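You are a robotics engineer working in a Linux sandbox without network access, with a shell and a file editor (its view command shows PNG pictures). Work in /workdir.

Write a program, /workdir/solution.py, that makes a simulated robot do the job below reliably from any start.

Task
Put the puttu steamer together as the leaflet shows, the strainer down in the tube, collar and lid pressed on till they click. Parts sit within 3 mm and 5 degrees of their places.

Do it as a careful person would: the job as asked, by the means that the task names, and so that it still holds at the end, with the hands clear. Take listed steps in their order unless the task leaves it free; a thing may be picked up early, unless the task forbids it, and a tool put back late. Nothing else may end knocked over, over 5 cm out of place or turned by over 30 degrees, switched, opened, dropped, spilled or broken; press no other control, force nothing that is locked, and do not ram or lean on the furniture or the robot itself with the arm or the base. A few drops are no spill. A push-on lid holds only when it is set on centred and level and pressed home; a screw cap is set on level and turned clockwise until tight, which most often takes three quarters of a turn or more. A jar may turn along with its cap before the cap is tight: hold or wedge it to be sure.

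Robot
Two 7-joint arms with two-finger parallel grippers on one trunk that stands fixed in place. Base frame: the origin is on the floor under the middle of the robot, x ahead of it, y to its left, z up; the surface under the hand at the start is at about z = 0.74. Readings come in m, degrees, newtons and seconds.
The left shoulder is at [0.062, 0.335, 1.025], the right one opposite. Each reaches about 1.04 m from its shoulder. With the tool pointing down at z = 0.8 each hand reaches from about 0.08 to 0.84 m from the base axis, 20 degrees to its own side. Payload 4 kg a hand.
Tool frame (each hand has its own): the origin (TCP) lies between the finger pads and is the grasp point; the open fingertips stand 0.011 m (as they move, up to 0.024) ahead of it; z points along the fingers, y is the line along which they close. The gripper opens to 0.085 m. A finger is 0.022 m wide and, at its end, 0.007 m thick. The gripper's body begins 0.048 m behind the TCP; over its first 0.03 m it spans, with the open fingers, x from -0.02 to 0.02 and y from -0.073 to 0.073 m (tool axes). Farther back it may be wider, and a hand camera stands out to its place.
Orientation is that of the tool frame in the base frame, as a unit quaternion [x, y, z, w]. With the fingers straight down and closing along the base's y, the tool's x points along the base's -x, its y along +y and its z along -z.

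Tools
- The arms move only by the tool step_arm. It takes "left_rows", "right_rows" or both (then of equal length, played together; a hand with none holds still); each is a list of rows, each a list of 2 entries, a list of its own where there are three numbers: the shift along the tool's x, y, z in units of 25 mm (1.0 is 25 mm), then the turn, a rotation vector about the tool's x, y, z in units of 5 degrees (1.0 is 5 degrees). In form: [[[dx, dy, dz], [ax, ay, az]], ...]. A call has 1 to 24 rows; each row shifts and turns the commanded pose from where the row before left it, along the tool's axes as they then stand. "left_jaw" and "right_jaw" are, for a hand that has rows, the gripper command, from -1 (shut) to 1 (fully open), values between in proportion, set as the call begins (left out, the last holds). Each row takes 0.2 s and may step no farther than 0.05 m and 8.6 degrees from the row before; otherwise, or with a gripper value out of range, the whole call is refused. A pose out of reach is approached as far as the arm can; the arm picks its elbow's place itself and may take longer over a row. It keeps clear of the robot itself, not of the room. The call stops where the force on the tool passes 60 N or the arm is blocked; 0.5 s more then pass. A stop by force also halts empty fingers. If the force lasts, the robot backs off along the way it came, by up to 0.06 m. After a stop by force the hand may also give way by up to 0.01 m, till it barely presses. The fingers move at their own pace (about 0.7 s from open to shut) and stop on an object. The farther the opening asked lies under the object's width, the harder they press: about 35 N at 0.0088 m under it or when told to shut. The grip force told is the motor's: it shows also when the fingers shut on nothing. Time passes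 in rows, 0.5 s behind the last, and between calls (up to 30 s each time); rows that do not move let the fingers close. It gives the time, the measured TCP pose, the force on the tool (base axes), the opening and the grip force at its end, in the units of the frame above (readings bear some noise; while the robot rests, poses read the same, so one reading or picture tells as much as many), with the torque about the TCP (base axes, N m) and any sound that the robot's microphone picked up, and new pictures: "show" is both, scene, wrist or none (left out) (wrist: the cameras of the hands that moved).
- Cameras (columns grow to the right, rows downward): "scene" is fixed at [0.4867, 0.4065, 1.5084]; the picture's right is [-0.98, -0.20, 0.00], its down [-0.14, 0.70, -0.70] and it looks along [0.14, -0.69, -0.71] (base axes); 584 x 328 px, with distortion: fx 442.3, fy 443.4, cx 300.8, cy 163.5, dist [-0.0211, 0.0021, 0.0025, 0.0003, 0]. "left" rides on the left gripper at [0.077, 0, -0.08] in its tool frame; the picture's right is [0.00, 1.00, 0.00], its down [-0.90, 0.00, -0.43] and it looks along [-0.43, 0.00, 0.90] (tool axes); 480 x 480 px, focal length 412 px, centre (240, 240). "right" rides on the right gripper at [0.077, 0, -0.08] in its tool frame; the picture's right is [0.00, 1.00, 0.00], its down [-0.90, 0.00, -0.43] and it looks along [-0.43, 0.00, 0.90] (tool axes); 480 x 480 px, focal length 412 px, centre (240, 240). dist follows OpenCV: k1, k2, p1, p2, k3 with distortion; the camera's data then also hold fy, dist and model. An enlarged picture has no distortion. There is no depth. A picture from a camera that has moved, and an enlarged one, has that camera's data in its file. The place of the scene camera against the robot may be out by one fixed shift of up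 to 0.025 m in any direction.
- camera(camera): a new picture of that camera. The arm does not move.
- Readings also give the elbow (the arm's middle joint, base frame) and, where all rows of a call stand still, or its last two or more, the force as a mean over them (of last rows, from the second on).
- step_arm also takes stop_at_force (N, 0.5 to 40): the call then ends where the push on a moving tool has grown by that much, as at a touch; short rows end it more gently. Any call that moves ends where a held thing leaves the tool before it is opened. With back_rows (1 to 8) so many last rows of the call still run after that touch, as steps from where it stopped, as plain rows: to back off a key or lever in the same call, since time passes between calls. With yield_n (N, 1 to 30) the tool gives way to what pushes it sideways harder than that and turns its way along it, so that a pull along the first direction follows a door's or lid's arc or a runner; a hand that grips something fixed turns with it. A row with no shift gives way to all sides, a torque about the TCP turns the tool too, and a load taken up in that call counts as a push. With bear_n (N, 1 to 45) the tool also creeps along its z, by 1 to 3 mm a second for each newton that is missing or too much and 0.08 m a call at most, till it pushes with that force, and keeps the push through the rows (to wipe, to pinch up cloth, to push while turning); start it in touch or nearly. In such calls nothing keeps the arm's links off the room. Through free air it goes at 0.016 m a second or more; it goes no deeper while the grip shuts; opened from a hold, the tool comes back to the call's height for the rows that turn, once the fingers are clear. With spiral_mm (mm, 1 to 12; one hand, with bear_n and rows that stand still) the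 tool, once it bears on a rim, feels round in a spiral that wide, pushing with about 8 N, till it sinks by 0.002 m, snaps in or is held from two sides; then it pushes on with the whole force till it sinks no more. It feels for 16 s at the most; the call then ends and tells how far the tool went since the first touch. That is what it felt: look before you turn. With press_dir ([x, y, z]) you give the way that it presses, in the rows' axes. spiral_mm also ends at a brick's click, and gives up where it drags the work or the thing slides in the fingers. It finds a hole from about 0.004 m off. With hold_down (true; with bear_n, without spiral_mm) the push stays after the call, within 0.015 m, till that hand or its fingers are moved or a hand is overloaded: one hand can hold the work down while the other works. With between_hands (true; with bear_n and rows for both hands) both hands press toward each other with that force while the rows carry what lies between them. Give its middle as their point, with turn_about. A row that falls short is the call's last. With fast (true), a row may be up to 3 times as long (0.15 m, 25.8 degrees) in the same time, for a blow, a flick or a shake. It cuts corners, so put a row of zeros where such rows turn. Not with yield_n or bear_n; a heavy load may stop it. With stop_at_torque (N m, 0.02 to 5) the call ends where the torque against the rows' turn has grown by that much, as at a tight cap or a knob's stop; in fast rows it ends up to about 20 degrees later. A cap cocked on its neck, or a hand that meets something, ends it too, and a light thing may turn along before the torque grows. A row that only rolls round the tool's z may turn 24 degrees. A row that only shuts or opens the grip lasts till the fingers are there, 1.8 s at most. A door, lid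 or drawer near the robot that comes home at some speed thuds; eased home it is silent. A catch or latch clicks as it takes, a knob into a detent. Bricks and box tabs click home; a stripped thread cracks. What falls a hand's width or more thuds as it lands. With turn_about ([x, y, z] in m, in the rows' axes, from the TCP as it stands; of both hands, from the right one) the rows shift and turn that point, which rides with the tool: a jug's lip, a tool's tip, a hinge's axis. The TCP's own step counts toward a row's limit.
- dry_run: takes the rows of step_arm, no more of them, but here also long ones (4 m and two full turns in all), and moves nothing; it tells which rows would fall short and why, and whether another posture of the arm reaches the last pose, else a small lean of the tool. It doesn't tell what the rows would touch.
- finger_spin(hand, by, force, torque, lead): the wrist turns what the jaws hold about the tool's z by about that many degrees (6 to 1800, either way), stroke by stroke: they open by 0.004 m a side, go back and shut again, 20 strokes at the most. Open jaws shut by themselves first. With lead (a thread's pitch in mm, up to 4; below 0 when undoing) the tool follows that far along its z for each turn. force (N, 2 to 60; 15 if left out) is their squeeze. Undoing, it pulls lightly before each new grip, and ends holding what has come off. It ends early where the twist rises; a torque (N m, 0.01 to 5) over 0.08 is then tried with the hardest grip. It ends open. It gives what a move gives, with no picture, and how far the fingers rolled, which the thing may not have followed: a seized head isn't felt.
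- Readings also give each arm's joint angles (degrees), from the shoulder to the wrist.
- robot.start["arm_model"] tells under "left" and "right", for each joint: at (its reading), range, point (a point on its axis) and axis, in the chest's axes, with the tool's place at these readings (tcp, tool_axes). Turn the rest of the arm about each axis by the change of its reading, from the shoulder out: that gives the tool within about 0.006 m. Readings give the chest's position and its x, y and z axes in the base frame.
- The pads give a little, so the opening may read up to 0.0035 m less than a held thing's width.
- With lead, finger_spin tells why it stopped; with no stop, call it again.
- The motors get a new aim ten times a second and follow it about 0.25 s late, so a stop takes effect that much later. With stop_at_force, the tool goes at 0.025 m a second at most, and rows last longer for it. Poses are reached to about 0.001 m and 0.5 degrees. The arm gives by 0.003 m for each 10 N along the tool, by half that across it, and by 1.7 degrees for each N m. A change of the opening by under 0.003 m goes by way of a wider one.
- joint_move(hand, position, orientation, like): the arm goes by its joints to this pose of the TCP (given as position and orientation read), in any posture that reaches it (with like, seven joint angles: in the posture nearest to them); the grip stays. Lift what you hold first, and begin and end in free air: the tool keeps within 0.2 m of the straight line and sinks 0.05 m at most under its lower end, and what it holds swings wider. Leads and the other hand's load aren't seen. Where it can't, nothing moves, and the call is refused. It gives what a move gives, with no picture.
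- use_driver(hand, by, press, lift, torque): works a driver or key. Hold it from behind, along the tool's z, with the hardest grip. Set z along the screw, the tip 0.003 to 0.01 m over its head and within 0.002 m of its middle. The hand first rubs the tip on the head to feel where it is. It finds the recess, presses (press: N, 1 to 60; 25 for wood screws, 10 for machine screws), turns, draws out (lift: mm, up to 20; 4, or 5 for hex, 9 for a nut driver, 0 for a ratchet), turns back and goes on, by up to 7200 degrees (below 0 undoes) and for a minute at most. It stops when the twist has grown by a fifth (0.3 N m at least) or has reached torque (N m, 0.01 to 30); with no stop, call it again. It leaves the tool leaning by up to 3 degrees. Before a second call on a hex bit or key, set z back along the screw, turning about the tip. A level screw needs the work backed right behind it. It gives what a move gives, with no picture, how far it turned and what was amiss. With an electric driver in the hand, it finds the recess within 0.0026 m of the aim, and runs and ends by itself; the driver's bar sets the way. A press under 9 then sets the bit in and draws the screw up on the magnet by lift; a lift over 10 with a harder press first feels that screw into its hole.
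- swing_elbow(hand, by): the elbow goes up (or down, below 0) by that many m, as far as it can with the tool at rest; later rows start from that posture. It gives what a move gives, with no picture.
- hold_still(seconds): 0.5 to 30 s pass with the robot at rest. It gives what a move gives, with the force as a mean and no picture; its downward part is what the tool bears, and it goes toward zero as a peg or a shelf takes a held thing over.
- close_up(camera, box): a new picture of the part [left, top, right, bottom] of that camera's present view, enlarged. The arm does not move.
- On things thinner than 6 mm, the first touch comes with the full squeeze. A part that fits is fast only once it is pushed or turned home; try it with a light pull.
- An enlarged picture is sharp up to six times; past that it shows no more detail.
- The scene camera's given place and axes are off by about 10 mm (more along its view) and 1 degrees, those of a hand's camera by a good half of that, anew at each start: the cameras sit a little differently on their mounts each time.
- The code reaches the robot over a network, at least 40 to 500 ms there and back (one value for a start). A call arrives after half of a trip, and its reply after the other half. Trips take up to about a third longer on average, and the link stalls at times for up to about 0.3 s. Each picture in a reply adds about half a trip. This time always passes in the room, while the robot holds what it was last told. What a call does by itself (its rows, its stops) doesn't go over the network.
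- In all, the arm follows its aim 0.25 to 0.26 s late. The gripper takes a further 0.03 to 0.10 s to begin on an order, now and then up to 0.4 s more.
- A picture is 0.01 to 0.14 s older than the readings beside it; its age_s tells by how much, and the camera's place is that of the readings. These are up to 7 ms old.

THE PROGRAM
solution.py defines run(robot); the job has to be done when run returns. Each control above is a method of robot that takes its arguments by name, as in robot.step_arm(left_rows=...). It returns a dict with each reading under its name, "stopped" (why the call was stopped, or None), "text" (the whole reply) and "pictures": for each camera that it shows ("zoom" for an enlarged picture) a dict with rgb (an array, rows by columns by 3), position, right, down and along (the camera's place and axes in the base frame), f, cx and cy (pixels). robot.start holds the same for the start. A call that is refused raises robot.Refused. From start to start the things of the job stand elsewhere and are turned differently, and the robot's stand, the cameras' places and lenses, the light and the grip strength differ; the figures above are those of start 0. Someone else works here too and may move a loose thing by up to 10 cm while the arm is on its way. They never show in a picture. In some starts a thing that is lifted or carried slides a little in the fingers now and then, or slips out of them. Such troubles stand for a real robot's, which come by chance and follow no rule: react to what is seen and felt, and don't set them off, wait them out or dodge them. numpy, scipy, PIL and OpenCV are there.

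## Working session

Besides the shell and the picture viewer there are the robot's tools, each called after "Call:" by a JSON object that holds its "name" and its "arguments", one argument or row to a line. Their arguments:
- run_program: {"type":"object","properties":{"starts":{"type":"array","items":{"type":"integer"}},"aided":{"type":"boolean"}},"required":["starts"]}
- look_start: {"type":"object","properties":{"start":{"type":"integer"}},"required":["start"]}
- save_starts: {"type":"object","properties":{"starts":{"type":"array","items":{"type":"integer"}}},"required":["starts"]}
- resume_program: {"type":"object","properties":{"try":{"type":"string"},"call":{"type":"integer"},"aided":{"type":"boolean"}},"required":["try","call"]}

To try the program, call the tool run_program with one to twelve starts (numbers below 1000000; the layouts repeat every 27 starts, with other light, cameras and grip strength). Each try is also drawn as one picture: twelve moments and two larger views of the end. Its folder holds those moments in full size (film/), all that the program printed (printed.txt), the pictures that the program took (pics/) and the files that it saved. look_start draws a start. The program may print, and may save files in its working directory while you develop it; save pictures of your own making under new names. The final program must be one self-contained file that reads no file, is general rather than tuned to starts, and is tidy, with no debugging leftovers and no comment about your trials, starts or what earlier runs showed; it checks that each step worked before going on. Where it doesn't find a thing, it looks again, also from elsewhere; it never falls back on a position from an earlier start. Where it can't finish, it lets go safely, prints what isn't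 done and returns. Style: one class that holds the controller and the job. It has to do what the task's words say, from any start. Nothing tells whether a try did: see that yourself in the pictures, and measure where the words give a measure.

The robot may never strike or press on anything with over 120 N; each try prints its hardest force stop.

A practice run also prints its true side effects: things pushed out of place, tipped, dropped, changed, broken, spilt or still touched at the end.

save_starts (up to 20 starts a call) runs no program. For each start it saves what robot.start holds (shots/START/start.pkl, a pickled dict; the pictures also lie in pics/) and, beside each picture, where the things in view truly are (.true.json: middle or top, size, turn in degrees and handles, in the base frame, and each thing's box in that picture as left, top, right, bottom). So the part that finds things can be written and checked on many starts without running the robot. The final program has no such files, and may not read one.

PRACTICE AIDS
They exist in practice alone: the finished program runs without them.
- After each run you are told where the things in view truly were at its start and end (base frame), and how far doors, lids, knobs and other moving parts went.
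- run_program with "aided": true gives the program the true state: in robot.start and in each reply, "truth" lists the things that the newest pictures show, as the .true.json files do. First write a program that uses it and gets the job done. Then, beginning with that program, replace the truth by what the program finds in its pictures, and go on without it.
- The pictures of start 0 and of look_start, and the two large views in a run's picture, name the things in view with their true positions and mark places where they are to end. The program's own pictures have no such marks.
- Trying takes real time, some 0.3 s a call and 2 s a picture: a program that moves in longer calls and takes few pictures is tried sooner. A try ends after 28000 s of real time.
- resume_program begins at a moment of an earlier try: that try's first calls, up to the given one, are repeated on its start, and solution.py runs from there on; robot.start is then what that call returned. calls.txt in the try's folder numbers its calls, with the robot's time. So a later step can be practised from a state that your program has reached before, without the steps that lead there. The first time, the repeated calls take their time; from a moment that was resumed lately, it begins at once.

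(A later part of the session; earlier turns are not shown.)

Call:
{"name": "run_program", "arguments": {
  "starts": [8,3,19,14],
  "aided": true
}}

```text
start 8: the program ran to its end; ended at 367 s after 120 calls; force stops 0; side effects: none; picture: runs/032_start8/film.png
truly, at the start (base frame, m): round-bellied steamer pot middle [0.656, -0.316, 0.795], turned -88.0 degrees; steamer tube middle [0.681, -0.135, 0.817], turned -143.0 degrees; long-stemmed strainer middle [0.588, -0.118, 0.801], turned 76.0 degrees; red rubber collar middle [0.491, -0.11, 0.752], turned 76.0 degrees; black-knobbed steamer lid middle [0.806, -0.479, 0.759], turned -74.0 degrees; flat brass ring middle [0.604, 0.058, 0.747], turned -90.0 degrees; brass ball stem middle [0.624, -0.032, 0.779], turned 90.0 degrees; tall vase stem middle [0.644, 0.148, 0.785], turned 90.0 degrees; pointed brass finial middle [0.579, 0.243, 0.772], turned 90.0 degrees
truly, at the end (base frame, m): round-bellied steamer pot middle [0.655, -0.315, 0.795], turned -88.0 degrees; steamer tube middle [0.615, -0.297, 0.922], turned -140.0 degrees; long-stemmed strainer middle [0.616, -0.296, 0.927], turned 139.0 degrees; red rubber collar middle [0.616, -0.297, 0.85], turned 51.0 degrees; black-knobbed steamer lid middle [0.615, -0.297, 1.005], turned -71.0 degrees; pointed brass finial middle [0.579, 0.243, 0.772], turned 90.0 degrees; brass lamp foot middle [0.704, 0.273, 0.778], turned 90.0 degrees; tall vase stem middle [0.644, 0.148, 0.785], turned 90.0 degrees

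start 3: the program ran to its end; ended at 359 s after 117 calls; force stops 0; side effects: none; picture: runs/032_start3/film.png
truly, at the start (base frame, m): round-bellied steamer pot middle [0.683, -0.287, 0.795], turned -87.0 degrees; steamer tube middle [0.763, -0.127, 0.817], turned -113.0 degrees; long-stemmed strainer middle [0.5, -0.179, 0.801], turned 60.0 degrees; red rubber collar middle [0.458, -0.392, 0.752], turned -7.0 degrees; black-knobbed steamer lid middle [0.612, -0.443, 0.759], turned 174.0 degrees; brass ball stem middle [0.624, -0.032, 0.779], turned 90.0 degrees; flat brass ring middle [0.604, 0.058, 0.747], turned -90.0 degrees; tall vase stem middle [0.644, 0.148, 0.785], turned 90.0 degrees; pointed brass finial middle [0.579, 0.243, 0.772], turned 90.0 degrees
truly, at the end (base frame, m): round-bellied steamer pot middle [0.683, -0.286, 0.795], turned -87.0 degrees; steamer tube middle [0.642, -0.269, 0.922], turned -107.0 degrees; long-stemmed strainer middle [0.641, -0.268, 0.927], turned 140.0 degrees; red rubber collar middle [0.642, -0.269, 0.85], turned -89.0 degrees; black-knobbed steamer lid middle [0.642, -0.269, 1.005], turned 1.0 degrees; pointed brass finial middle [0.579, 0.243, 0.772], turned 90.0 degrees; brass bell collar middle [0.594, 0.403, 0.75], turned -90.0 degrees; brass lamp foot middle [0.704, 0.273, 0.778], turned 90.0 degrees; three-cup oil dish middle [0.607, 0.558, 0.754], turned -90.0 degrees; tall vase stem middle [0.644, 0.148, 0.785], turned 90.0 degrees; five-cup oil dish middle [0.753, 0.468, 0.754], turned -90.0 degrees
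the arm has no free way

start 19: the program ran to its end; ended at 367 s after 118 calls; force stops 0; side effects: none; picture: runs/032_start19/film.png
truly, at the start (base frame, m): round-bellied steamer pot middle [0.636, -0.265, 0.795], turned -95.0 degrees; steamer tube middle [0.655, -0.095, 0.817], turned 49.0 degrees; long-stemmed strainer middle [0.508, -0.116, 0.801], turned 1.0 degrees; red rubber collar middle [0.426, -0.427, 0.752], turned 68.0 degrees; black-knobbed steamer lid middle [0.558, -0.433, 0.759], turned -168.0 degrees; brass ball stem middle [0.574, 0.018, 0.779], turned 90.0 degrees; flat brass ring middle [0.554, 0.108, 0.747], turned -90.0 degrees; tall vase stem middle [0.594, 0.198, 0.785], turned 90.0 degrees; cotton wick middle [0.699, 0.026, 0.761], turned -129.0 degrees; cotton wick middle [0.699, 0.074, 0.761], turned -176.0 degrees; cotton wick middle [0.699, 0.122, 0.761], turned 137.0 degrees; cotton wick middle [0.749, 0.026, 0.761], turned 59.0 degrees; cotton wick middle [0.699, 0.17, 0.761], turned 90.0 degrees; steel wick tray middle [0.724, 0.098, 0.744], turned -90.0 degrees; cotton wick middle [0.749, 0.074, 0.761], turned 12.0 degrees; cotton wick middle [0.749, 0.122, 0.761], turned -35.0 degrees
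truly, at the end (base frame, m): round-bellied steamer pot middle [0.636, -0.265, 0.795], turned -95.0 degrees; steamer tube middle [0.598, -0.242, 0.922], turned 59.0 degrees; long-stemmed strainer middle [0.598, -0.242, 0.927], turned 21.0 degrees; red rubber collar middle [0.599, -0.242, 0.85], turned 77.0 degrees; black-knobbed steamer lid middle [0.598, -0.242, 1.005], turned 31.0 degrees; pointed brass finial middle [0.529, 0.293, 0.772], turned 90.0 degrees; brass bell collar middle [0.544, 0.453, 0.75], turned -90.0 degrees; tall vase stem middle [0.594, 0.198, 0.785], turned 90.0 degrees; brass lamp foot middle [0.654, 0.323, 0.778], turned 90.0 degrees; flat brass ring middle [0.554, 0.108, 0.747], turned -90.0 degrees; five-cup oil dish middle [0.703, 0.518, 0.754], turned -90.0 degrees; cotton wick middle [0.699, 0.17, 0.761], turned 90.0 degrees

start 14: the program ran to its end; ended at 379 s after 132 calls; force stops 0; side effects: none; picture: runs/032_start14/film.png
truly, at the start (base frame, m): round-bellied steamer pot middle [0.719, -0.187, 0.795], turned -94.0 degrees; steamer tube middle [0.729, -0.016, 0.817], turned -37.0 degrees; long-stemmed strainer middle [0.585, -0.007, 0.801], turned -41.0 degrees; red rubber collar middle [0.462, -0.187, 0.752], turned -52.0 degrees; black-knobbed steamer lid middle [0.607, -0.416, 0.759], turned -90.0 degrees; brass ball stem middle [0.674, 0.068, 0.779], turned 90.0 degrees; flat brass ring middle [0.654, 0.158, 0.747], turned -90.0 degrees; tall vase stem middle [0.694, 0.248, 0.785], turned 90.0 degrees; cotton wick middle [0.799, 0.076, 0.761], turned -129.0 degrees; cotton wick middle [0.799, 0.124, 0.761], turned -176.0 degrees; cotton wick middle [0.799, 0.172, 0.761], turned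 137.0 degrees; cotton wick middle [0.849, 0.076, 0.761], turned 59.0 degrees; cotton wick middle [0.799, 0.22, 0.761], turned 90.0 degrees; steel wick tray middle [0.824, 0.148, 0.744], turned -90.0 degrees; cotton wick middle [0.849, 0.124, 0.761], turned 12.0 degrees
truly, at the end (base frame, m): round-bellied steamer pot middle [0.719, -0.187, 0.795], turned -94.0 degrees; steamer tube middle [0.681, -0.166, 0.922], turned -42.0 degrees; long-stemmed strainer middle [0.68, -0.165, 0.927], turned 41.0 degrees; red rubber collar middle [0.681, -0.166, 0.85], turned -37.0 degrees; black-knobbed steamer lid middle [0.681, -0.166, 1.005], turned -17.0 degrees; tall vase stem middle [0.694, 0.248, 0.785], turned 90.0 degrees; brass lamp foot middle [0.754, 0.373, 0.778], turned 90.0 degrees; flat brass ring middle [0.654, 0.158, 0.747], turned -90.0 degrees
the tube slipped out of the fingers
```

```bash
cd /workdir; python3 dev/sum.py 032 | cut -c1-520; grep -h "search_counter" runs/032_*/dev.txt | cut -c1-130
```

```text
3 OK  |COL0/10 15:loc-col-None |COL0/10 16:loc-col-87.2 |COL90/10 in0.2 31:snap press20 |TUB0/10 in-0.3 lift-90/60 55:DROP 66:comb(t0.0) |STRNONE/NONE lift-90/60 land-15/60t0 |STR0/10 in-1.3 lift90/-35 95:!the arm has no free way land0/-35t0 |LID30/10 109:snap, pop in-0.8 110:snap press4
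8 OK  |COL30/10 25:snap in0.0 |TUB0/10 in-0.0 lift-90/60 49:DROP 60:comb(t0.0) |STRNONE/NONE lift-90/60 land-15/60t0 |STR0/10 in-0.3 lift90/-30 90:DROP 101:comb(t0.0) |LID-60/35 111:pop 112:snap in-0.4 113:snap press4
14 OK  |COL0/10 24:snap in-0.2 |TUB15/10 31:!the tube slipped out of the fingers 32:unseen 43:comb(t0.0) |TUB15/10 in-0.2 lift-90/60 63:DROP 74:comb(t0.0) |STRNONE/NONE lift-90/60 land0/60t0 |STR0/10 83:loc-str-5.6 in-0.6 lift95/-30 103:DROP 114:comb(t0.0) |LID-60/40 123:pop 124:snap, snap in-0.1 press4
19 OK  |COL0/10 22:snap in0.1 |TUB0/10 in-0.0 lift-90/60 46:DROP 57:comb(t0.0) |STR-30/20 in-0.7 lift105/-30 79:DROP 90:comb(t0.0) |LIDNONE/NONE lift105/-30 land0/-30t0 |LID60/10 109:pop 110:snap, snap in-1.0 press4
     search_counter tube yaw 0 clutter 307 foot [727.2 -16.8 739.4] tilt 0.0 | err [-1.8 -0.8 -0.1] tt 0 (2.8s)
     search_counter strainer yaw 0 clutter 280 foot [ 551.7 -458.2  739.4] tilt 0.0 | err [-0.3 -0.2 -0.6] tt 0 (2.0s)
     search_counter lid yaw 0 clutter 285 foot [ 784.7 -457.7  739.4] tilt 0.0 | err [-0.3  0.3 -0.1] tt 0 (2.0s)
     search_counter strainer yaw 0 clutter 776 foot [ 467.6 -484.3  739.8] tilt 0.0 | err [ 0.6 -0.3 -0.2] tt 0 (2.1s)
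     search_counter lid yaw 0 clutter 777 foot [ 700.2 -513.   739.8] tilt 0.0 | err [ 0.2 -0.   0.3] tt 0 (2.0s)
     search_counter strainer yaw 0 clutter 703 foot [ 510.6 -562.9  739.6] tilt 0.0 | err [-0.4 -0.9 -0.4] tt 0 (7.0s)
     search_counter strainer yaw 0 clutter 519 foot [ 488.7 -566.   739.7] tilt 0.0 | err [ 0.7 -0.  -0.3] tt 0 (6.8s)
     search_counter lid yaw 0 clutter 520 foot [ 721.2 -556.5  739.7] tilt 0.0 | err [0.2 0.5 0.2] tt 0 (2.0s)
```

```bash
cd /workdir; cp core.py solution.py; cp core.py dev/core_v033.py; python3 -m py_compile solution.py && echo compiled; awk 'length>120{print NR": "length}' solution.py; grep -c -i -E "truth|pickle|debug|sleep|TODO" solution.py; tail -3 solution.py
```

```text
compiled
0

def run(robot):
    SteamerAssembler(robot).assemble()
```

Call:
{"name": "run_program", "arguments": {
  "starts": [122,123,124,125,126,127,128,129,130,131,132,133]
}}

```text
start 122: the program ran to its end; ended at 220 s after 83 calls; force stops 0; side effects: none; picture: runs/033_start122/film.png
truly, at the start (base frame, m): round-bellied steamer pot middle [0.719, -0.188, 0.795], turned -94.0 degrees; steamer tube middle [0.729, -0.016, 0.817], turned -37.0 degrees; long-stemmed strainer middle [0.585, -0.008, 0.801], turned -41.0 degrees; red rubber collar middle [0.461, -0.187, 0.752], turned -52.0 degrees; black-knobbed steamer lid middle [0.607, -0.416, 0.759], turned -90.0 degrees; brass ball stem middle [0.674, 0.068, 0.779], turned 90.0 degrees; flat brass ring middle [0.654, 0.158, 0.747], turned -90.0 degrees
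truly, at the end (base frame, m): round-bellied steamer pot middle [0.719, -0.188, 0.795], turned -94.0 degrees; steamer tube middle [0.681, -0.165, 0.922], turned -40.0 degrees; long-stemmed strainer middle [0.68, -0.165, 0.927], turned -30.0 degrees; red rubber collar middle [0.681, -0.166, 0.85], turned -37.0 degrees; black-knobbed steamer lid middle [0.681, -0.165, 1.005], turned -45.0 degrees; flat brass ring middle [0.654, 0.158, 0.747], turned -90.0 degrees
the strainer slipped out of the fingers

start 123: the program ran to its end; ended at 218 s after 73 calls; force stops 0; side effects: none; picture: runs/033_start123/film.png
truly, at the start (base frame, m): round-bellied steamer pot middle [0.602, -0.181, 0.795], turned -90.0 degrees; steamer tube middle [0.631, -0.024, 0.817], turned 166.0 degrees; long-stemmed strainer middle [0.398, -0.036, 0.801], turned -149.0 degrees; red rubber collar middle [0.669, -0.359, 0.752], turned -61.0 degrees; black-knobbed steamer lid middle [0.44, -0.396, 0.759], turned 63.0 degrees; brass ball stem middle [0.574, 0.068, 0.779], turned 90.0 degrees; flat brass ring middle [0.554, 0.158, 0.747], turned -90.0 degrees; tall vase stem middle [0.594, 0.248, 0.785], turned 90.0 degrees; cotton wick middle [0.699, 0.076, 0.761], turned -129.0 degrees; cotton wick middle [0.699, 0.124, 0.761], turned -176.0 degrees
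truly, at the end (base frame, m): round-bellied steamer pot middle [0.601, -0.181, 0.795], turned -92.0 degrees; steamer tube middle [0.562, -0.16, 0.922], turned -175.0 degrees; long-stemmed strainer middle [0.563, -0.16, 0.927], turned -130.0 degrees; red rubber collar middle [0.563, -0.16, 0.85], turned -30.0 degrees; black-knobbed steamer lid middle [0.562, -0.16, 1.005], turned 82.0 degrees; pointed brass finial middle [0.529, 0.343, 0.772], turned 90.0 degrees; tall vase stem middle [0.594, 0.248, 0.785], turned 90.0 degrees; brass lamp foot middle [0.654, 0.373, 0.778], turned 90.0 degrees; flat brass ring middle [0.554, 0.158, 0.747], turned -90.0 degrees; cotton wick middle [0.699, 0.22, 0.761], turned 90.0 degrees; cotton wick middle [0.699, 0.172, 0.761], turned 137.0 degrees; brass ball stem middle [0.574, 0.068, 0.779], turned 90.0 degrees; cotton wick middle [0.749, 0.22, 0.761], turned -82.0 degrees

start 124: the program ran to its end; ended at 163 s after 65 calls; force stops 0; side effects: none; picture: runs/033_start124/film.png
truly, at the start (base frame, m): round-bellied steamer pot middle [0.608, -0.241, 0.795], turned -90.0 degrees; steamer tube middle [0.569, -0.092, 0.817], turned 40.0 degrees; long-stemmed strainer middle [0.483, 0.0, 0.801], turned 120.0 degrees; red rubber collar middle [0.391, -0.245, 0.752], turned 70.0 degrees; black-knobbed steamer lid middle [0.489, -0.446, 0.759], turned -41.0 degrees; brass ball stem middle [0.574, 0.018, 0.779], turned 90.0 degrees; flat brass ring middle [0.554, 0.108, 0.747], turned -90.0 degrees; tall vase stem middle [0.594, 0.198, 0.785], turned 90.0 degrees; pointed brass finial middle [0.529, 0.293, 0.772], turned 90.0 degrees; cotton wick middle [0.699, 0.026, 0.761], turned -129.0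 degrees; cotton wick middle [0.699, 0.074, 0.761], turned -176.0 degrees; cotton wick middle [0.699, 0.122, 0.761], turned 137.0 degrees
truly, at the end (base frame, m): round-bellied steamer pot middle [0.608, -0.241, 0.795], turned -90.0 degrees; steamer tube middle [0.569, -0.222, 0.922], turned 52.0 degrees; long-stemmed strainer middle [0.569, -0.223, 0.927], turned 133.0 degrees; red rubber collar middle [0.569, -0.222, 0.85], turned 164.0 degrees; black-knobbed steamer lid middle [0.569, -0.222, 1.005], turned -28.0 degrees; pointed brass finial middle [0.529, 0.293, 0.772], turned 90.0 degrees; brass bell collar middle [0.544, 0.453, 0.75], turned -90.0 degrees; tall vase stem middle [0.594, 0.198, 0.785], turned 90.0 degrees; brass lamp foot middle [0.654, 0.323, 0.778], turned 90.0 degrees; three-cup oil dish middle [0.557, 0.608, 0.754], turned -90.0 degrees; flat brass ring middle [0.554, 0.108, 0.747], turned -90.0 degrees; five-cup oil dish middle [0.703, 0.518, 0.754], turned -90.0 degrees; cotton wick middle [0.699, 0.17, 0.761], turned 90.0 degrees

start 125: the program ran to its end; ended at 313 s after 106 calls; force stops 0; side effects: none; picture: runs/033_start125/film.png
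truly, at the start (base frame, m): round-bellied steamer pot middle [0.608, -0.191, 0.795], turned -90.0 degrees; steamer tube middle [0.618, -0.034, 0.817], turned 29.0 degrees; long-stemmed strainer middle [0.395, -0.097, 0.801], turned 7.0 degrees; red rubber collar middle [0.491, -0.347, 0.752], turned 95.0 degrees; black-knobbed steamer lid middle [0.613, -0.358, 0.759], turned 178.0 degrees; brass ball stem middle [0.574, 0.068, 0.779], turned 90.0 degrees; cotton wick middle [0.699, 0.076, 0.761], turned -129.0 degrees; flat brass ring middle [0.554, 0.158, 0.747], turned -90.0 degrees; cotton wick middle [0.699, 0.124, 0.761], turned -176.0 degrees; cotton wick middle [0.749, 0.076, 0.761], turned 59.0 degrees; tall vase stem middle [0.594, 0.248, 0.785], turned 90.0 degrees; cotton wick middle [0.699, 0.172, 0.761], turned 137.0 degrees; cotton wick middle [0.749, 0.124, 0.761], turned 12.0 degrees; steel wick tray middle [0.724, 0.148, 0.744], turned -90.0 degrees; cotton wick middle [0.749, 0.172, 0.761], turned -35.0 degrees; cotton wick middle [0.699, 0.22, 0.761], turned 90.0 degrees
truly, at the end (base frame, m): round-bellied steamer pot middle [0.608, -0.191, 0.795], turned -90.0 degrees; steamer tube middle [0.569, -0.171, 0.922], turned 51.0 degrees; red rubber collar middle [0.569, -0.172, 0.85], turned 118.0 degrees; black-knobbed steamer lid middle [0.569, -0.171, 1.005], turned -165.0 degrees; pointed brass finial middle [0.529, 0.343, 0.772], turned 90.0 degrees; tall vase stem middle [0.594, 0.248, 0.785], turned 90.0 degrees; brass bell collar middle [0.544, 0.503, 0.75], turned -90.0 degrees; brass lamp foot middle [0.654, 0.373, 0.778], turned 90.0 degrees; flat brass ring middle [0.554, 0.158, 0.747], turned -90.0 degrees; cotton wick middle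 [0.699, 0.22, 0.761], turned 90.0 degrees; cotton wick middle [0.699, 0.172, 0.761], turned 137.0 degrees; brass ball stem middle [0.574, 0.068, 0.779], turned 90.0 degrees; cotton wick middle [0.749, 0.22, 0.761], turned -82.0 degrees
the strainer slipped out of the fingers
the strainer slipped out of the fingers

start 126: the program ran to its end; ended at 210 s after 73 calls; force stops 0; side effects: none; picture: runs/033_start126/film.png
truly, at the start (base frame, m): round-bellied steamer pot middle [0.469, -0.129, 0.795], turned 83.0 degrees; steamer tube middle [0.706, -0.162, 0.817], turned -122.0 degrees; long-stemmed strainer middle [0.497, -0.412, 0.801], turned -111.0 degrees; red rubber collar middle [0.482, -0.299, 0.752], turned 89.0 degrees; black-knobbed steamer lid middle [0.687, -0.267, 0.759], turned -15.0 degrees; brass ball stem middle [0.574, 0.068, 0.779], turned 90.0 degrees; flat brass ring middle [0.554, 0.158, 0.747], turned -90.0 degrees; cotton wick middle [0.699, 0.076, 0.761], turned -129.0 degrees; cotton wick middle [0.699, 0.124, 0.761], turned -176.0 degrees; cotton wick middle [0.749, 0.076, 0.761], turned 59.0 degrees; tall vase stem middle [0.594, 0.248, 0.785], turned 90.0 degrees; cotton wick middle [0.699, 0.172, 0.761], turned 137.0 degrees; cotton wick middle [0.749, 0.124, 0.761], turned 12.0 degrees; steel wick tray middle [0.724, 0.148, 0.744], turned -90.0 degrees; cotton wick middle [0.749, 0.172, 0.761], turned -35.0 degrees; cotton wick middle [0.699, 0.22, 0.761], turned 90.0 degrees
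truly, at the end (base frame, m): round-bellied steamer pot middle [0.469, -0.129, 0.795], turned 83.0 degrees; steamer tube middle [0.507, -0.153, 0.922], turned -101.0 degrees; red rubber collar middle [0.506, -0.153, 0.85], turned 79.0 degrees; black-knobbed steamer lid middle [0.507, -0.153, 1.005], turned 7.0 degrees; tall vase stem middle [0.594, 0.248, 0.785], turned 90.0 degrees; flat brass ring middle [0.554, 0.158, 0.747], turned -90.0 degrees; cotton wick middle [0.699, 0.22, 0.761], turned 90.0 degrees; cotton wick middle [0.699, 0.172, 0.761], turned 137.0 degrees; brass ball stem middle [0.574, 0.068, 0.779], turned 90.0 degrees; cotton wick middle [0.749, 0.22, 0.761], turned -82.0 degrees

start 127: the program ran to its end; ended at 189 s after 69 calls; force stops 0; side effects: none; picture: runs/033_start127/film.png
truly, at the start (base frame, m): round-bellied steamer pot middle [0.636, -0.265, 0.795], turned -95.0 degrees; steamer tube middle [0.655, -0.095, 0.817], turned 49.0 degrees; long-stemmed strainer middle [0.508, -0.116, 0.801], turned 1.0 degrees; red rubber collar middle [0.426, -0.427, 0.752], turned 68.0 degrees; black-knobbed steamer lid middle [0.558, -0.433, 0.759], turned -168.0 degrees; brass ball stem middle [0.574, 0.018, 0.779], turned 90.0 degrees; flat brass ring middle [0.554, 0.108, 0.747], turned -90.0 degrees; tall vase stem middle [0.594, 0.198, 0.785], turned 90.0 degrees; pointed brass finial middle [0.529, 0.293, 0.772], turned 90.0 degrees; cotton wick middle [0.699, 0.026, 0.761], turned -129.0 degrees; cotton wick middle [0.699, 0.074, 0.761], turned -176.0 degrees; cotton wick middle [0.699, 0.122, 0.761], turned 137.0 degrees
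truly, at the end (base frame, m): round-bellied steamer pot middle [0.636, -0.265, 0.795], turned -95.0 degrees; steamer tube middle [0.599, -0.242, 0.922], turned 58.0 degrees; long-stemmed strainer middle [0.599, -0.241, 0.927], turned 10.0 degrees; red rubber collar middle [0.598, -0.242, 0.85], turned 77.0 degrees; black-knobbed steamer lid middle [0.599, -0.242, 1.005], turned -159.0 degrees; pointed brass finial middle [0.529, 0.293, 0.772], turned 90.0 degrees; brass bell collar middle [0.544, 0.453, 0.75], turned -90.0 degrees; tall vase stem middle [0.594, 0.198, 0.785], turned 90.0 degrees; brass lamp foot middle [0.654, 0.323, 0.778], turned 90.0 degrees; flat brass ring middle [0.554, 0.108, 0.747], turned -90.0 degrees; five-cup oil dish middle [0.703, 0.518, 0.754], turned -90.0 degrees; cotton wick middle [0.699, 0.17, 0.761], turned 90.0 degrees

start 128: the program ran to its end; ended at 184 s after 70 calls; force stops 0; side effects: none; picture: runs/033_start128/film.png
truly, at the start (base frame, m): round-bellied steamer pot middle [0.713, -0.19, 0.795], turned -88.0 degrees; steamer tube middle [0.671, -0.007, 0.817], turned -2.0 degrees; long-stemmed strainer middle [0.513, -0.196, 0.801], turned -52.0 degrees; red rubber collar middle [0.586, -0.375, 0.752], turned -140.0 degrees; black-knobbed steamer lid middle [0.703, -0.407, 0.759], turned -122.0 degrees; brass ball stem middle [0.674, 0.068, 0.779], turned 90.0 degrees; flat brass ring middle [0.654, 0.158, 0.747], turned -90.0 degrees; tall vase stem middle [0.694, 0.248, 0.785], turned 90.0 degrees; cotton wick middle [0.799, 0.076, 0.761], turned -129.0 degrees; cotton wick middle [0.799, 0.124, 0.761], turned -176.0 degrees
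truly, at the end (base frame, m): round-bellied steamer pot middle [0.713, -0.19, 0.795], turned -88.0 degrees; steamer tube middle [0.672, -0.173, 0.922], turned 13.0 degrees; long-stemmed strainer middle [0.672, -0.172, 0.927], turned -33.0 degrees; red rubber collar middle [0.672, -0.173, 0.85], turned -129.0 degrees; black-knobbed steamer lid middle [0.672, -0.173, 1.005], turned -92.0 degrees; tall vase stem middle [0.694, 0.248, 0.785], turned 90.0 degrees; brass lamp foot middle [0.754, 0.373, 0.778], turned 90.0 degrees; flat brass ring middle [0.654, 0.158, 0.747], turned -90.0 degrees

start 129: the program ran to its end; ended at 180 s after 67 calls; force stops 0; side effects: none; picture: runs/033_start129/film.png
truly, at the start (base frame, m): round-bellied steamer pot middle [0.634, -0.219, 0.795], turned -90.0 degrees; steamer tube middle [0.427, -0.111, 0.817], turned -121.0 degrees; long-stemmed strainer middle [0.478, -0.022, 0.801], turned -23.0 degrees; red rubber collar middle [0.449, -0.349, 0.752], turned -37.0 degrees; black-knobbed steamer lid middle [0.637, -0.035, 0.759], turned -37.0 degrees; brass bell collar middle [0.544, 0.503, 0.75], turned -90.0 degrees; three-cup oil dish middle [0.557, 0.658, 0.754], turned -90.0 degrees; pointed brass finial middle [0.529, 0.343, 0.772], turned 90.0 degrees; five-cup oil dish middle [0.703, 0.568, 0.754], turned -90.0 degrees; brass lamp foot middle [0.654, 0.373, 0.778], turned 90.0 degrees; tall vase stem middle [0.594, 0.248, 0.785], turned 90.0 degrees
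truly, at the end (base frame, m): round-bellied steamer pot middle [0.634, -0.22, 0.795], turned -90.0 degrees; steamer tube middle [0.594, -0.2, 0.922], turned -107.0 degrees; red rubber collar middle [0.594, -0.201, 0.85], turned -42.0 degrees; black-knobbed steamer lid middle [0.594, -0.2, 1.005], turned -23.0 degrees; brass bell collar middle [0.544, 0.503, 0.75], turned -90.0 degrees; three-cup oil dish middle [0.557, 0.658, 0.754], turned -90.0 degrees; pointed brass finial middle [0.529, 0.343, 0.772], turned 90.0 degrees; five-cup oil dish middle [0.703, 0.568, 0.754], turned -90.0 degrees; brass lamp foot middle [0.654, 0.373, 0.778], turned 90.0 degrees; tall vase stem middle [0.594, 0.248, 0.785], turned 90.0 degrees

start 130: the program ran to its end; ended at 279 s after 101 calls; force stops 0; side effects: none; picture: runs/033_start130/film.png
truly, at the start (base frame, m): round-bellied steamer pot middle [0.733, -0.226, 0.795], turned -93.0 degrees; steamer tube middle [0.582, -0.025, 0.817], turned 19.0 degrees; long-stemmed strainer middle [0.515, -0.187, 0.801], turned -45.0 degrees; red rubber collar middle [0.507, -0.335, 0.752], turned 89.0 degrees; black-knobbed steamer lid middle [0.814, -0.039, 0.759], turned -81.0 degrees; brass ball stem middle [0.674, 0.068, 0.779], turned 90.0 degrees; flat brass ring middle [0.654, 0.158, 0.747], turned -90.0 degrees; tall vase stem middle [0.694, 0.248, 0.785], turned 90.0 degrees; pointed brass finial middle [0.629, 0.343, 0.772], turned 90.0 degrees
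truly, at the end (base frame, m): round-bellied steamer pot middle [0.732, -0.226, 0.795], turned -93.0 degrees; steamer tube middle [0.694, -0.205, 0.922], turned 22.0 degrees; red rubber collar middle [0.694, -0.204, 0.85], turned 99.0 degrees; black-knobbed steamer lid middle [0.694, -0.205, 1.005], turned -86.0 degrees; pointed brass finial middle [0.629, 0.343, 0.772], turned 90.0 degrees; tall vase stem middle [0.694, 0.248, 0.785], turned 90.0 degrees; brass lamp foot middle [0.754, 0.373, 0.778], turned 90.0 degrees; flat brass ring middle [0.654, 0.158, 0.747], turned -90.0 degrees
the strainer slipped out of the fingers
the arm was stopped in row 2 (right hand): the arm was blocked (upper arm on something outside); the commanded pose is now the measured one
the arm was stopped in row 2 (right hand): the arm was blocked (upper arm on something outside); the commanded pose is now the measured one
the arm was stopped in row 2 (right hand): the arm was blocked (upper arm on something outside); the commanded pose is now the measured one
the arm was stopped in row 2 (right hand): the arm was blocked (upper arm on something outside); the commanded pose is now the measured one
the arm was stopped in row 2 (right hand): the arm was blocked (upper arm on something outside); the commanded pose is now the measured one

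start 131: the program ran to its end; ended at 188 s after 71 calls; force stops 0; side effects: none; picture: runs/033_start131/film.png
truly, at the start (base frame, m): round-bellied steamer pot middle [0.596, -0.182, 0.795], turned -91.0 degrees; steamer tube middle [0.714, -0.018, 0.817], turned -130.0 degrees; long-stemmed strainer middle [0.579, -0.03, 0.801], turned -53.0 degrees; red rubber collar middle [0.513, -0.39, 0.752], turned 172.0 degrees; black-knobbed steamer lid middle [0.626, -0.419, 0.759], turned -109.0 degrees; brass ball stem middle [0.574, 0.068, 0.779], turned 90.0 degrees; flat brass ring middle [0.554, 0.158, 0.747], turned -90.0 degrees; tall vase stem middle [0.594, 0.248, 0.785], turned 90.0 degrees; cotton wick middle [0.699, 0.076, 0.761], turned -129.0 degrees; cotton wick middle [0.699, 0.124, 0.761], turned -176.0 degrees; cotton wick middle [0.699, 0.172, 0.761], turned 137.0 degrees; cotton wick middle [0.749, 0.076, 0.761], turned 59.0 degrees; cotton wick middle [0.749, 0.124, 0.761], turned 12.0 degrees; steel wick tray middle [0.724, 0.148, 0.744], turned -90.0 degrees; cotton wick middle [0.699, 0.22, 0.761], turned 90.0 degrees; cotton wick middle [0.749, 0.172, 0.761], turned -35.0 degrees
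truly, at the end (base frame, m): round-bellied steamer pot middle [0.594, -0.182, 0.795], turned -90.0 degrees; steamer tube middle [0.555, -0.164, 0.922], turned -128.0 degrees; long-stemmed strainer middle [0.556, -0.164, 0.927], turned -31.0 degrees; red rubber collar middle [0.555, -0.163, 0.85], turned -170.0 degrees; black-knobbed steamer lid middle [0.555, -0.164, 1.005], turned -61.0 degrees; tall vase stem middle [0.594, 0.248, 0.785], turned 90.0 degrees; brass lamp foot middle [0.654, 0.373, 0.778], turned 90.0 degrees; flat brass ring middle [0.554, 0.158, 0.747], turned -90.0 degrees; cotton wick middle [0.699, 0.22, 0.761], turned 90.0 degrees; cotton wick middle [0.699, 0.172, 0.761], turned 137.0 degrees; brass ball stem middle [0.574, 0.068, 0.779], turned 90.0 degrees; cotton wick middle [0.749, 0.22, 0.761], turned -82.0 degrees

start 132: the program ran to its end; ended at 198 s after 71 calls; force stops 0; side effects: none; picture: runs/033_start132/film.png
truly, at the start (base frame, m): round-bellied steamer pot middle [0.628, -0.161, 0.795], turned -90.0 degrees; steamer tube middle [0.667, -0.014, 0.817], turned -105.0 degrees; long-stemmed strainer middle [0.377, -0.077, 0.801], turned -123.0 degrees; red rubber collar middle [0.425, -0.345, 0.752], turned 17.0 degrees; black-knobbed steamer lid middle [0.584, -0.39, 0.759], turned 145.0 degrees; brass ball stem middle [0.574, 0.068, 0.779], turned 90.0 degrees; flat brass ring middle [0.554, 0.158, 0.747], turned -90.0 degrees; tall vase stem middle [0.594, 0.248, 0.785], turned 90.0 degrees; cotton wick middle [0.699, 0.076, 0.761], turned -129.0 degrees; cotton wick middle [0.699, 0.124, 0.761], turned -176.0 degrees
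truly, at the end (base frame, m): round-bellied steamer pot middle [0.628, -0.161, 0.795], turned -91.0 degrees; steamer tube middle [0.589, -0.141, 0.922], turned -84.0 degrees; long-stemmed strainer middle [0.589, -0.141, 0.927], turned -97.0 degrees; red rubber collar middle [0.589, -0.141, 0.85], turned 80.0 degrees; black-knobbed steamer lid middle [0.589, -0.141, 1.005], turned 166.0 degrees; tall vase stem middle [0.594, 0.248, 0.785], turned 90.0 degrees; flat brass ring middle [0.554, 0.158, 0.747], turned -90.0 degrees; cotton wick middle [0.699, 0.172, 0.761], turned 137.0 degrees; brass ball stem middle [0.574, 0.068, 0.779], turned 90.0 degrees; cotton wick middle [0.749, 0.22, 0.761], turned -82.0 degrees

start 133: the program ran to its end; ended at 230 s after 89 calls; force stops 0; side effects: none; picture: runs/033_start133/film.png
truly, at the start (base frame, m): round-bellied steamer pot middle [0.641, -0.18, 0.795], turned -90.0 degrees; steamer tube middle [0.607, -0.025, 0.817], turned 75.0 degrees; long-stemmed strainer middle [0.4, 0.01, 0.801], turned 5.0 degrees; red rubber collar middle [0.526, -0.353, 0.752], turned 179.0 degrees; black-knobbed steamer lid middle [0.687, -0.378, 0.759], turned -45.0 degrees; brass ball stem middle [0.574, 0.068, 0.779], turned 90.0 degrees; flat brass ring middle [0.554, 0.158, 0.747], turned -90.0 degrees; tall vase stem middle [0.594, 0.248, 0.785], turned 90.0 degrees; cotton wick middle [0.699, 0.076, 0.761], turned -129.0 degrees; cotton wick middle [0.699, 0.124, 0.761], turned -176.0 degrees; cotton wick middle [0.699, 0.172, 0.761], turned 137.0 degrees; cotton wick middle [0.699, 0.22, 0.761], turned 90.0 degrees; steel wick tray middle [0.724, 0.148, 0.744], turned -90.0 degrees; cotton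 wick middle [0.749, 0.076, 0.761], turned 59.0 degrees; cotton wick middle [0.749, 0.124, 0.761], turned 12.0 degrees; cotton wick middle [0.749, 0.172, 0.761], turned -35.0 degrees
truly, at the end (base frame, m): round-bellied steamer pot middle [0.641, -0.18, 0.795], turned -90.0 degrees; steamer tube middle [0.601, -0.161, 0.922], turned 94.0 degrees; long-stemmed strainer middle [0.601, -0.162, 0.927], turned 26.0 degrees; red rubber collar middle [0.601, -0.161, 0.85], turned -167.0 degrees; black-knobbed steamer lid middle [0.601, -0.161, 1.005], turned -27.0 degrees; pointed brass finial middle [0.529, 0.343, 0.772], turned 90.0 degrees; tall vase stem middle [0.594, 0.248, 0.785], turned 90.0 degrees; brass bell collar middle [0.544, 0.503, 0.75], turned -90.0 degrees; brass lamp foot middle [0.654, 0.373, 0.778], turned 90.0 degrees; flat brass ring middle [0.554, 0.158, 0.747], turned -90.0 degrees; cotton wick middle [0.699, 0.22, 0.761], turned 90.0 degrees; cotton wick middle [0.699, 0.172, 0.761], turned 137.0 degrees; brass ball stem middle [0.574, 0.068, 0.779], turned 90.0 degrees; cotton wick middle [0.749, 0.22, 0.761], turned -82.0 degrees
the lid slipped out of the fingers
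```

```bash
cd /workdir; ls; ls runs | tail -30; ls runs/033_start130; cat runs/033_start130/printed.txt; cmp core.py solution.py && echo same
```

```text
__pycache__
core.py
dev
mk.sh
mkx.sh
pics
runs
shots
solution.py
start0
029_start76
030_start76
031_start110
031_start111
031_start112
031_start113
031_start114
031_start115
031_start116
031_start117
031_start118
031_start119
031_start120
031_start121
032_start14
032_start19
032_start3
032_start8
033_start122
033_start123
033_start124
033_start125
033_start126
033_start127
033_start128
033_start129
033_start130
033_start131
033_start132
033_start133
calls.txt
film
film.png
pics
printed.txt
solution.py
the strainer slipped out of the fingers
the arm was stopped in row 2 (right hand): the arm was blocked (upper arm on something outside); the commanded pose is now the measured one
the arm was stopped in row 2 (right hand): the arm was blocked (upper arm on something outside); the commanded pose is now the measured one
the arm was stopped in row 2 (right hand): the arm was blocked (upper arm on something outside); the commanded pose is now the measured one
the arm was stopped in row 2 (right hand): the arm was blocked (upper arm on something outside); the commanded pose is now the measured one
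the arm was stopped in row 2 (right hand): the arm was blocked (upper arm on something outside); the commanded pose is now the measured one
same
```

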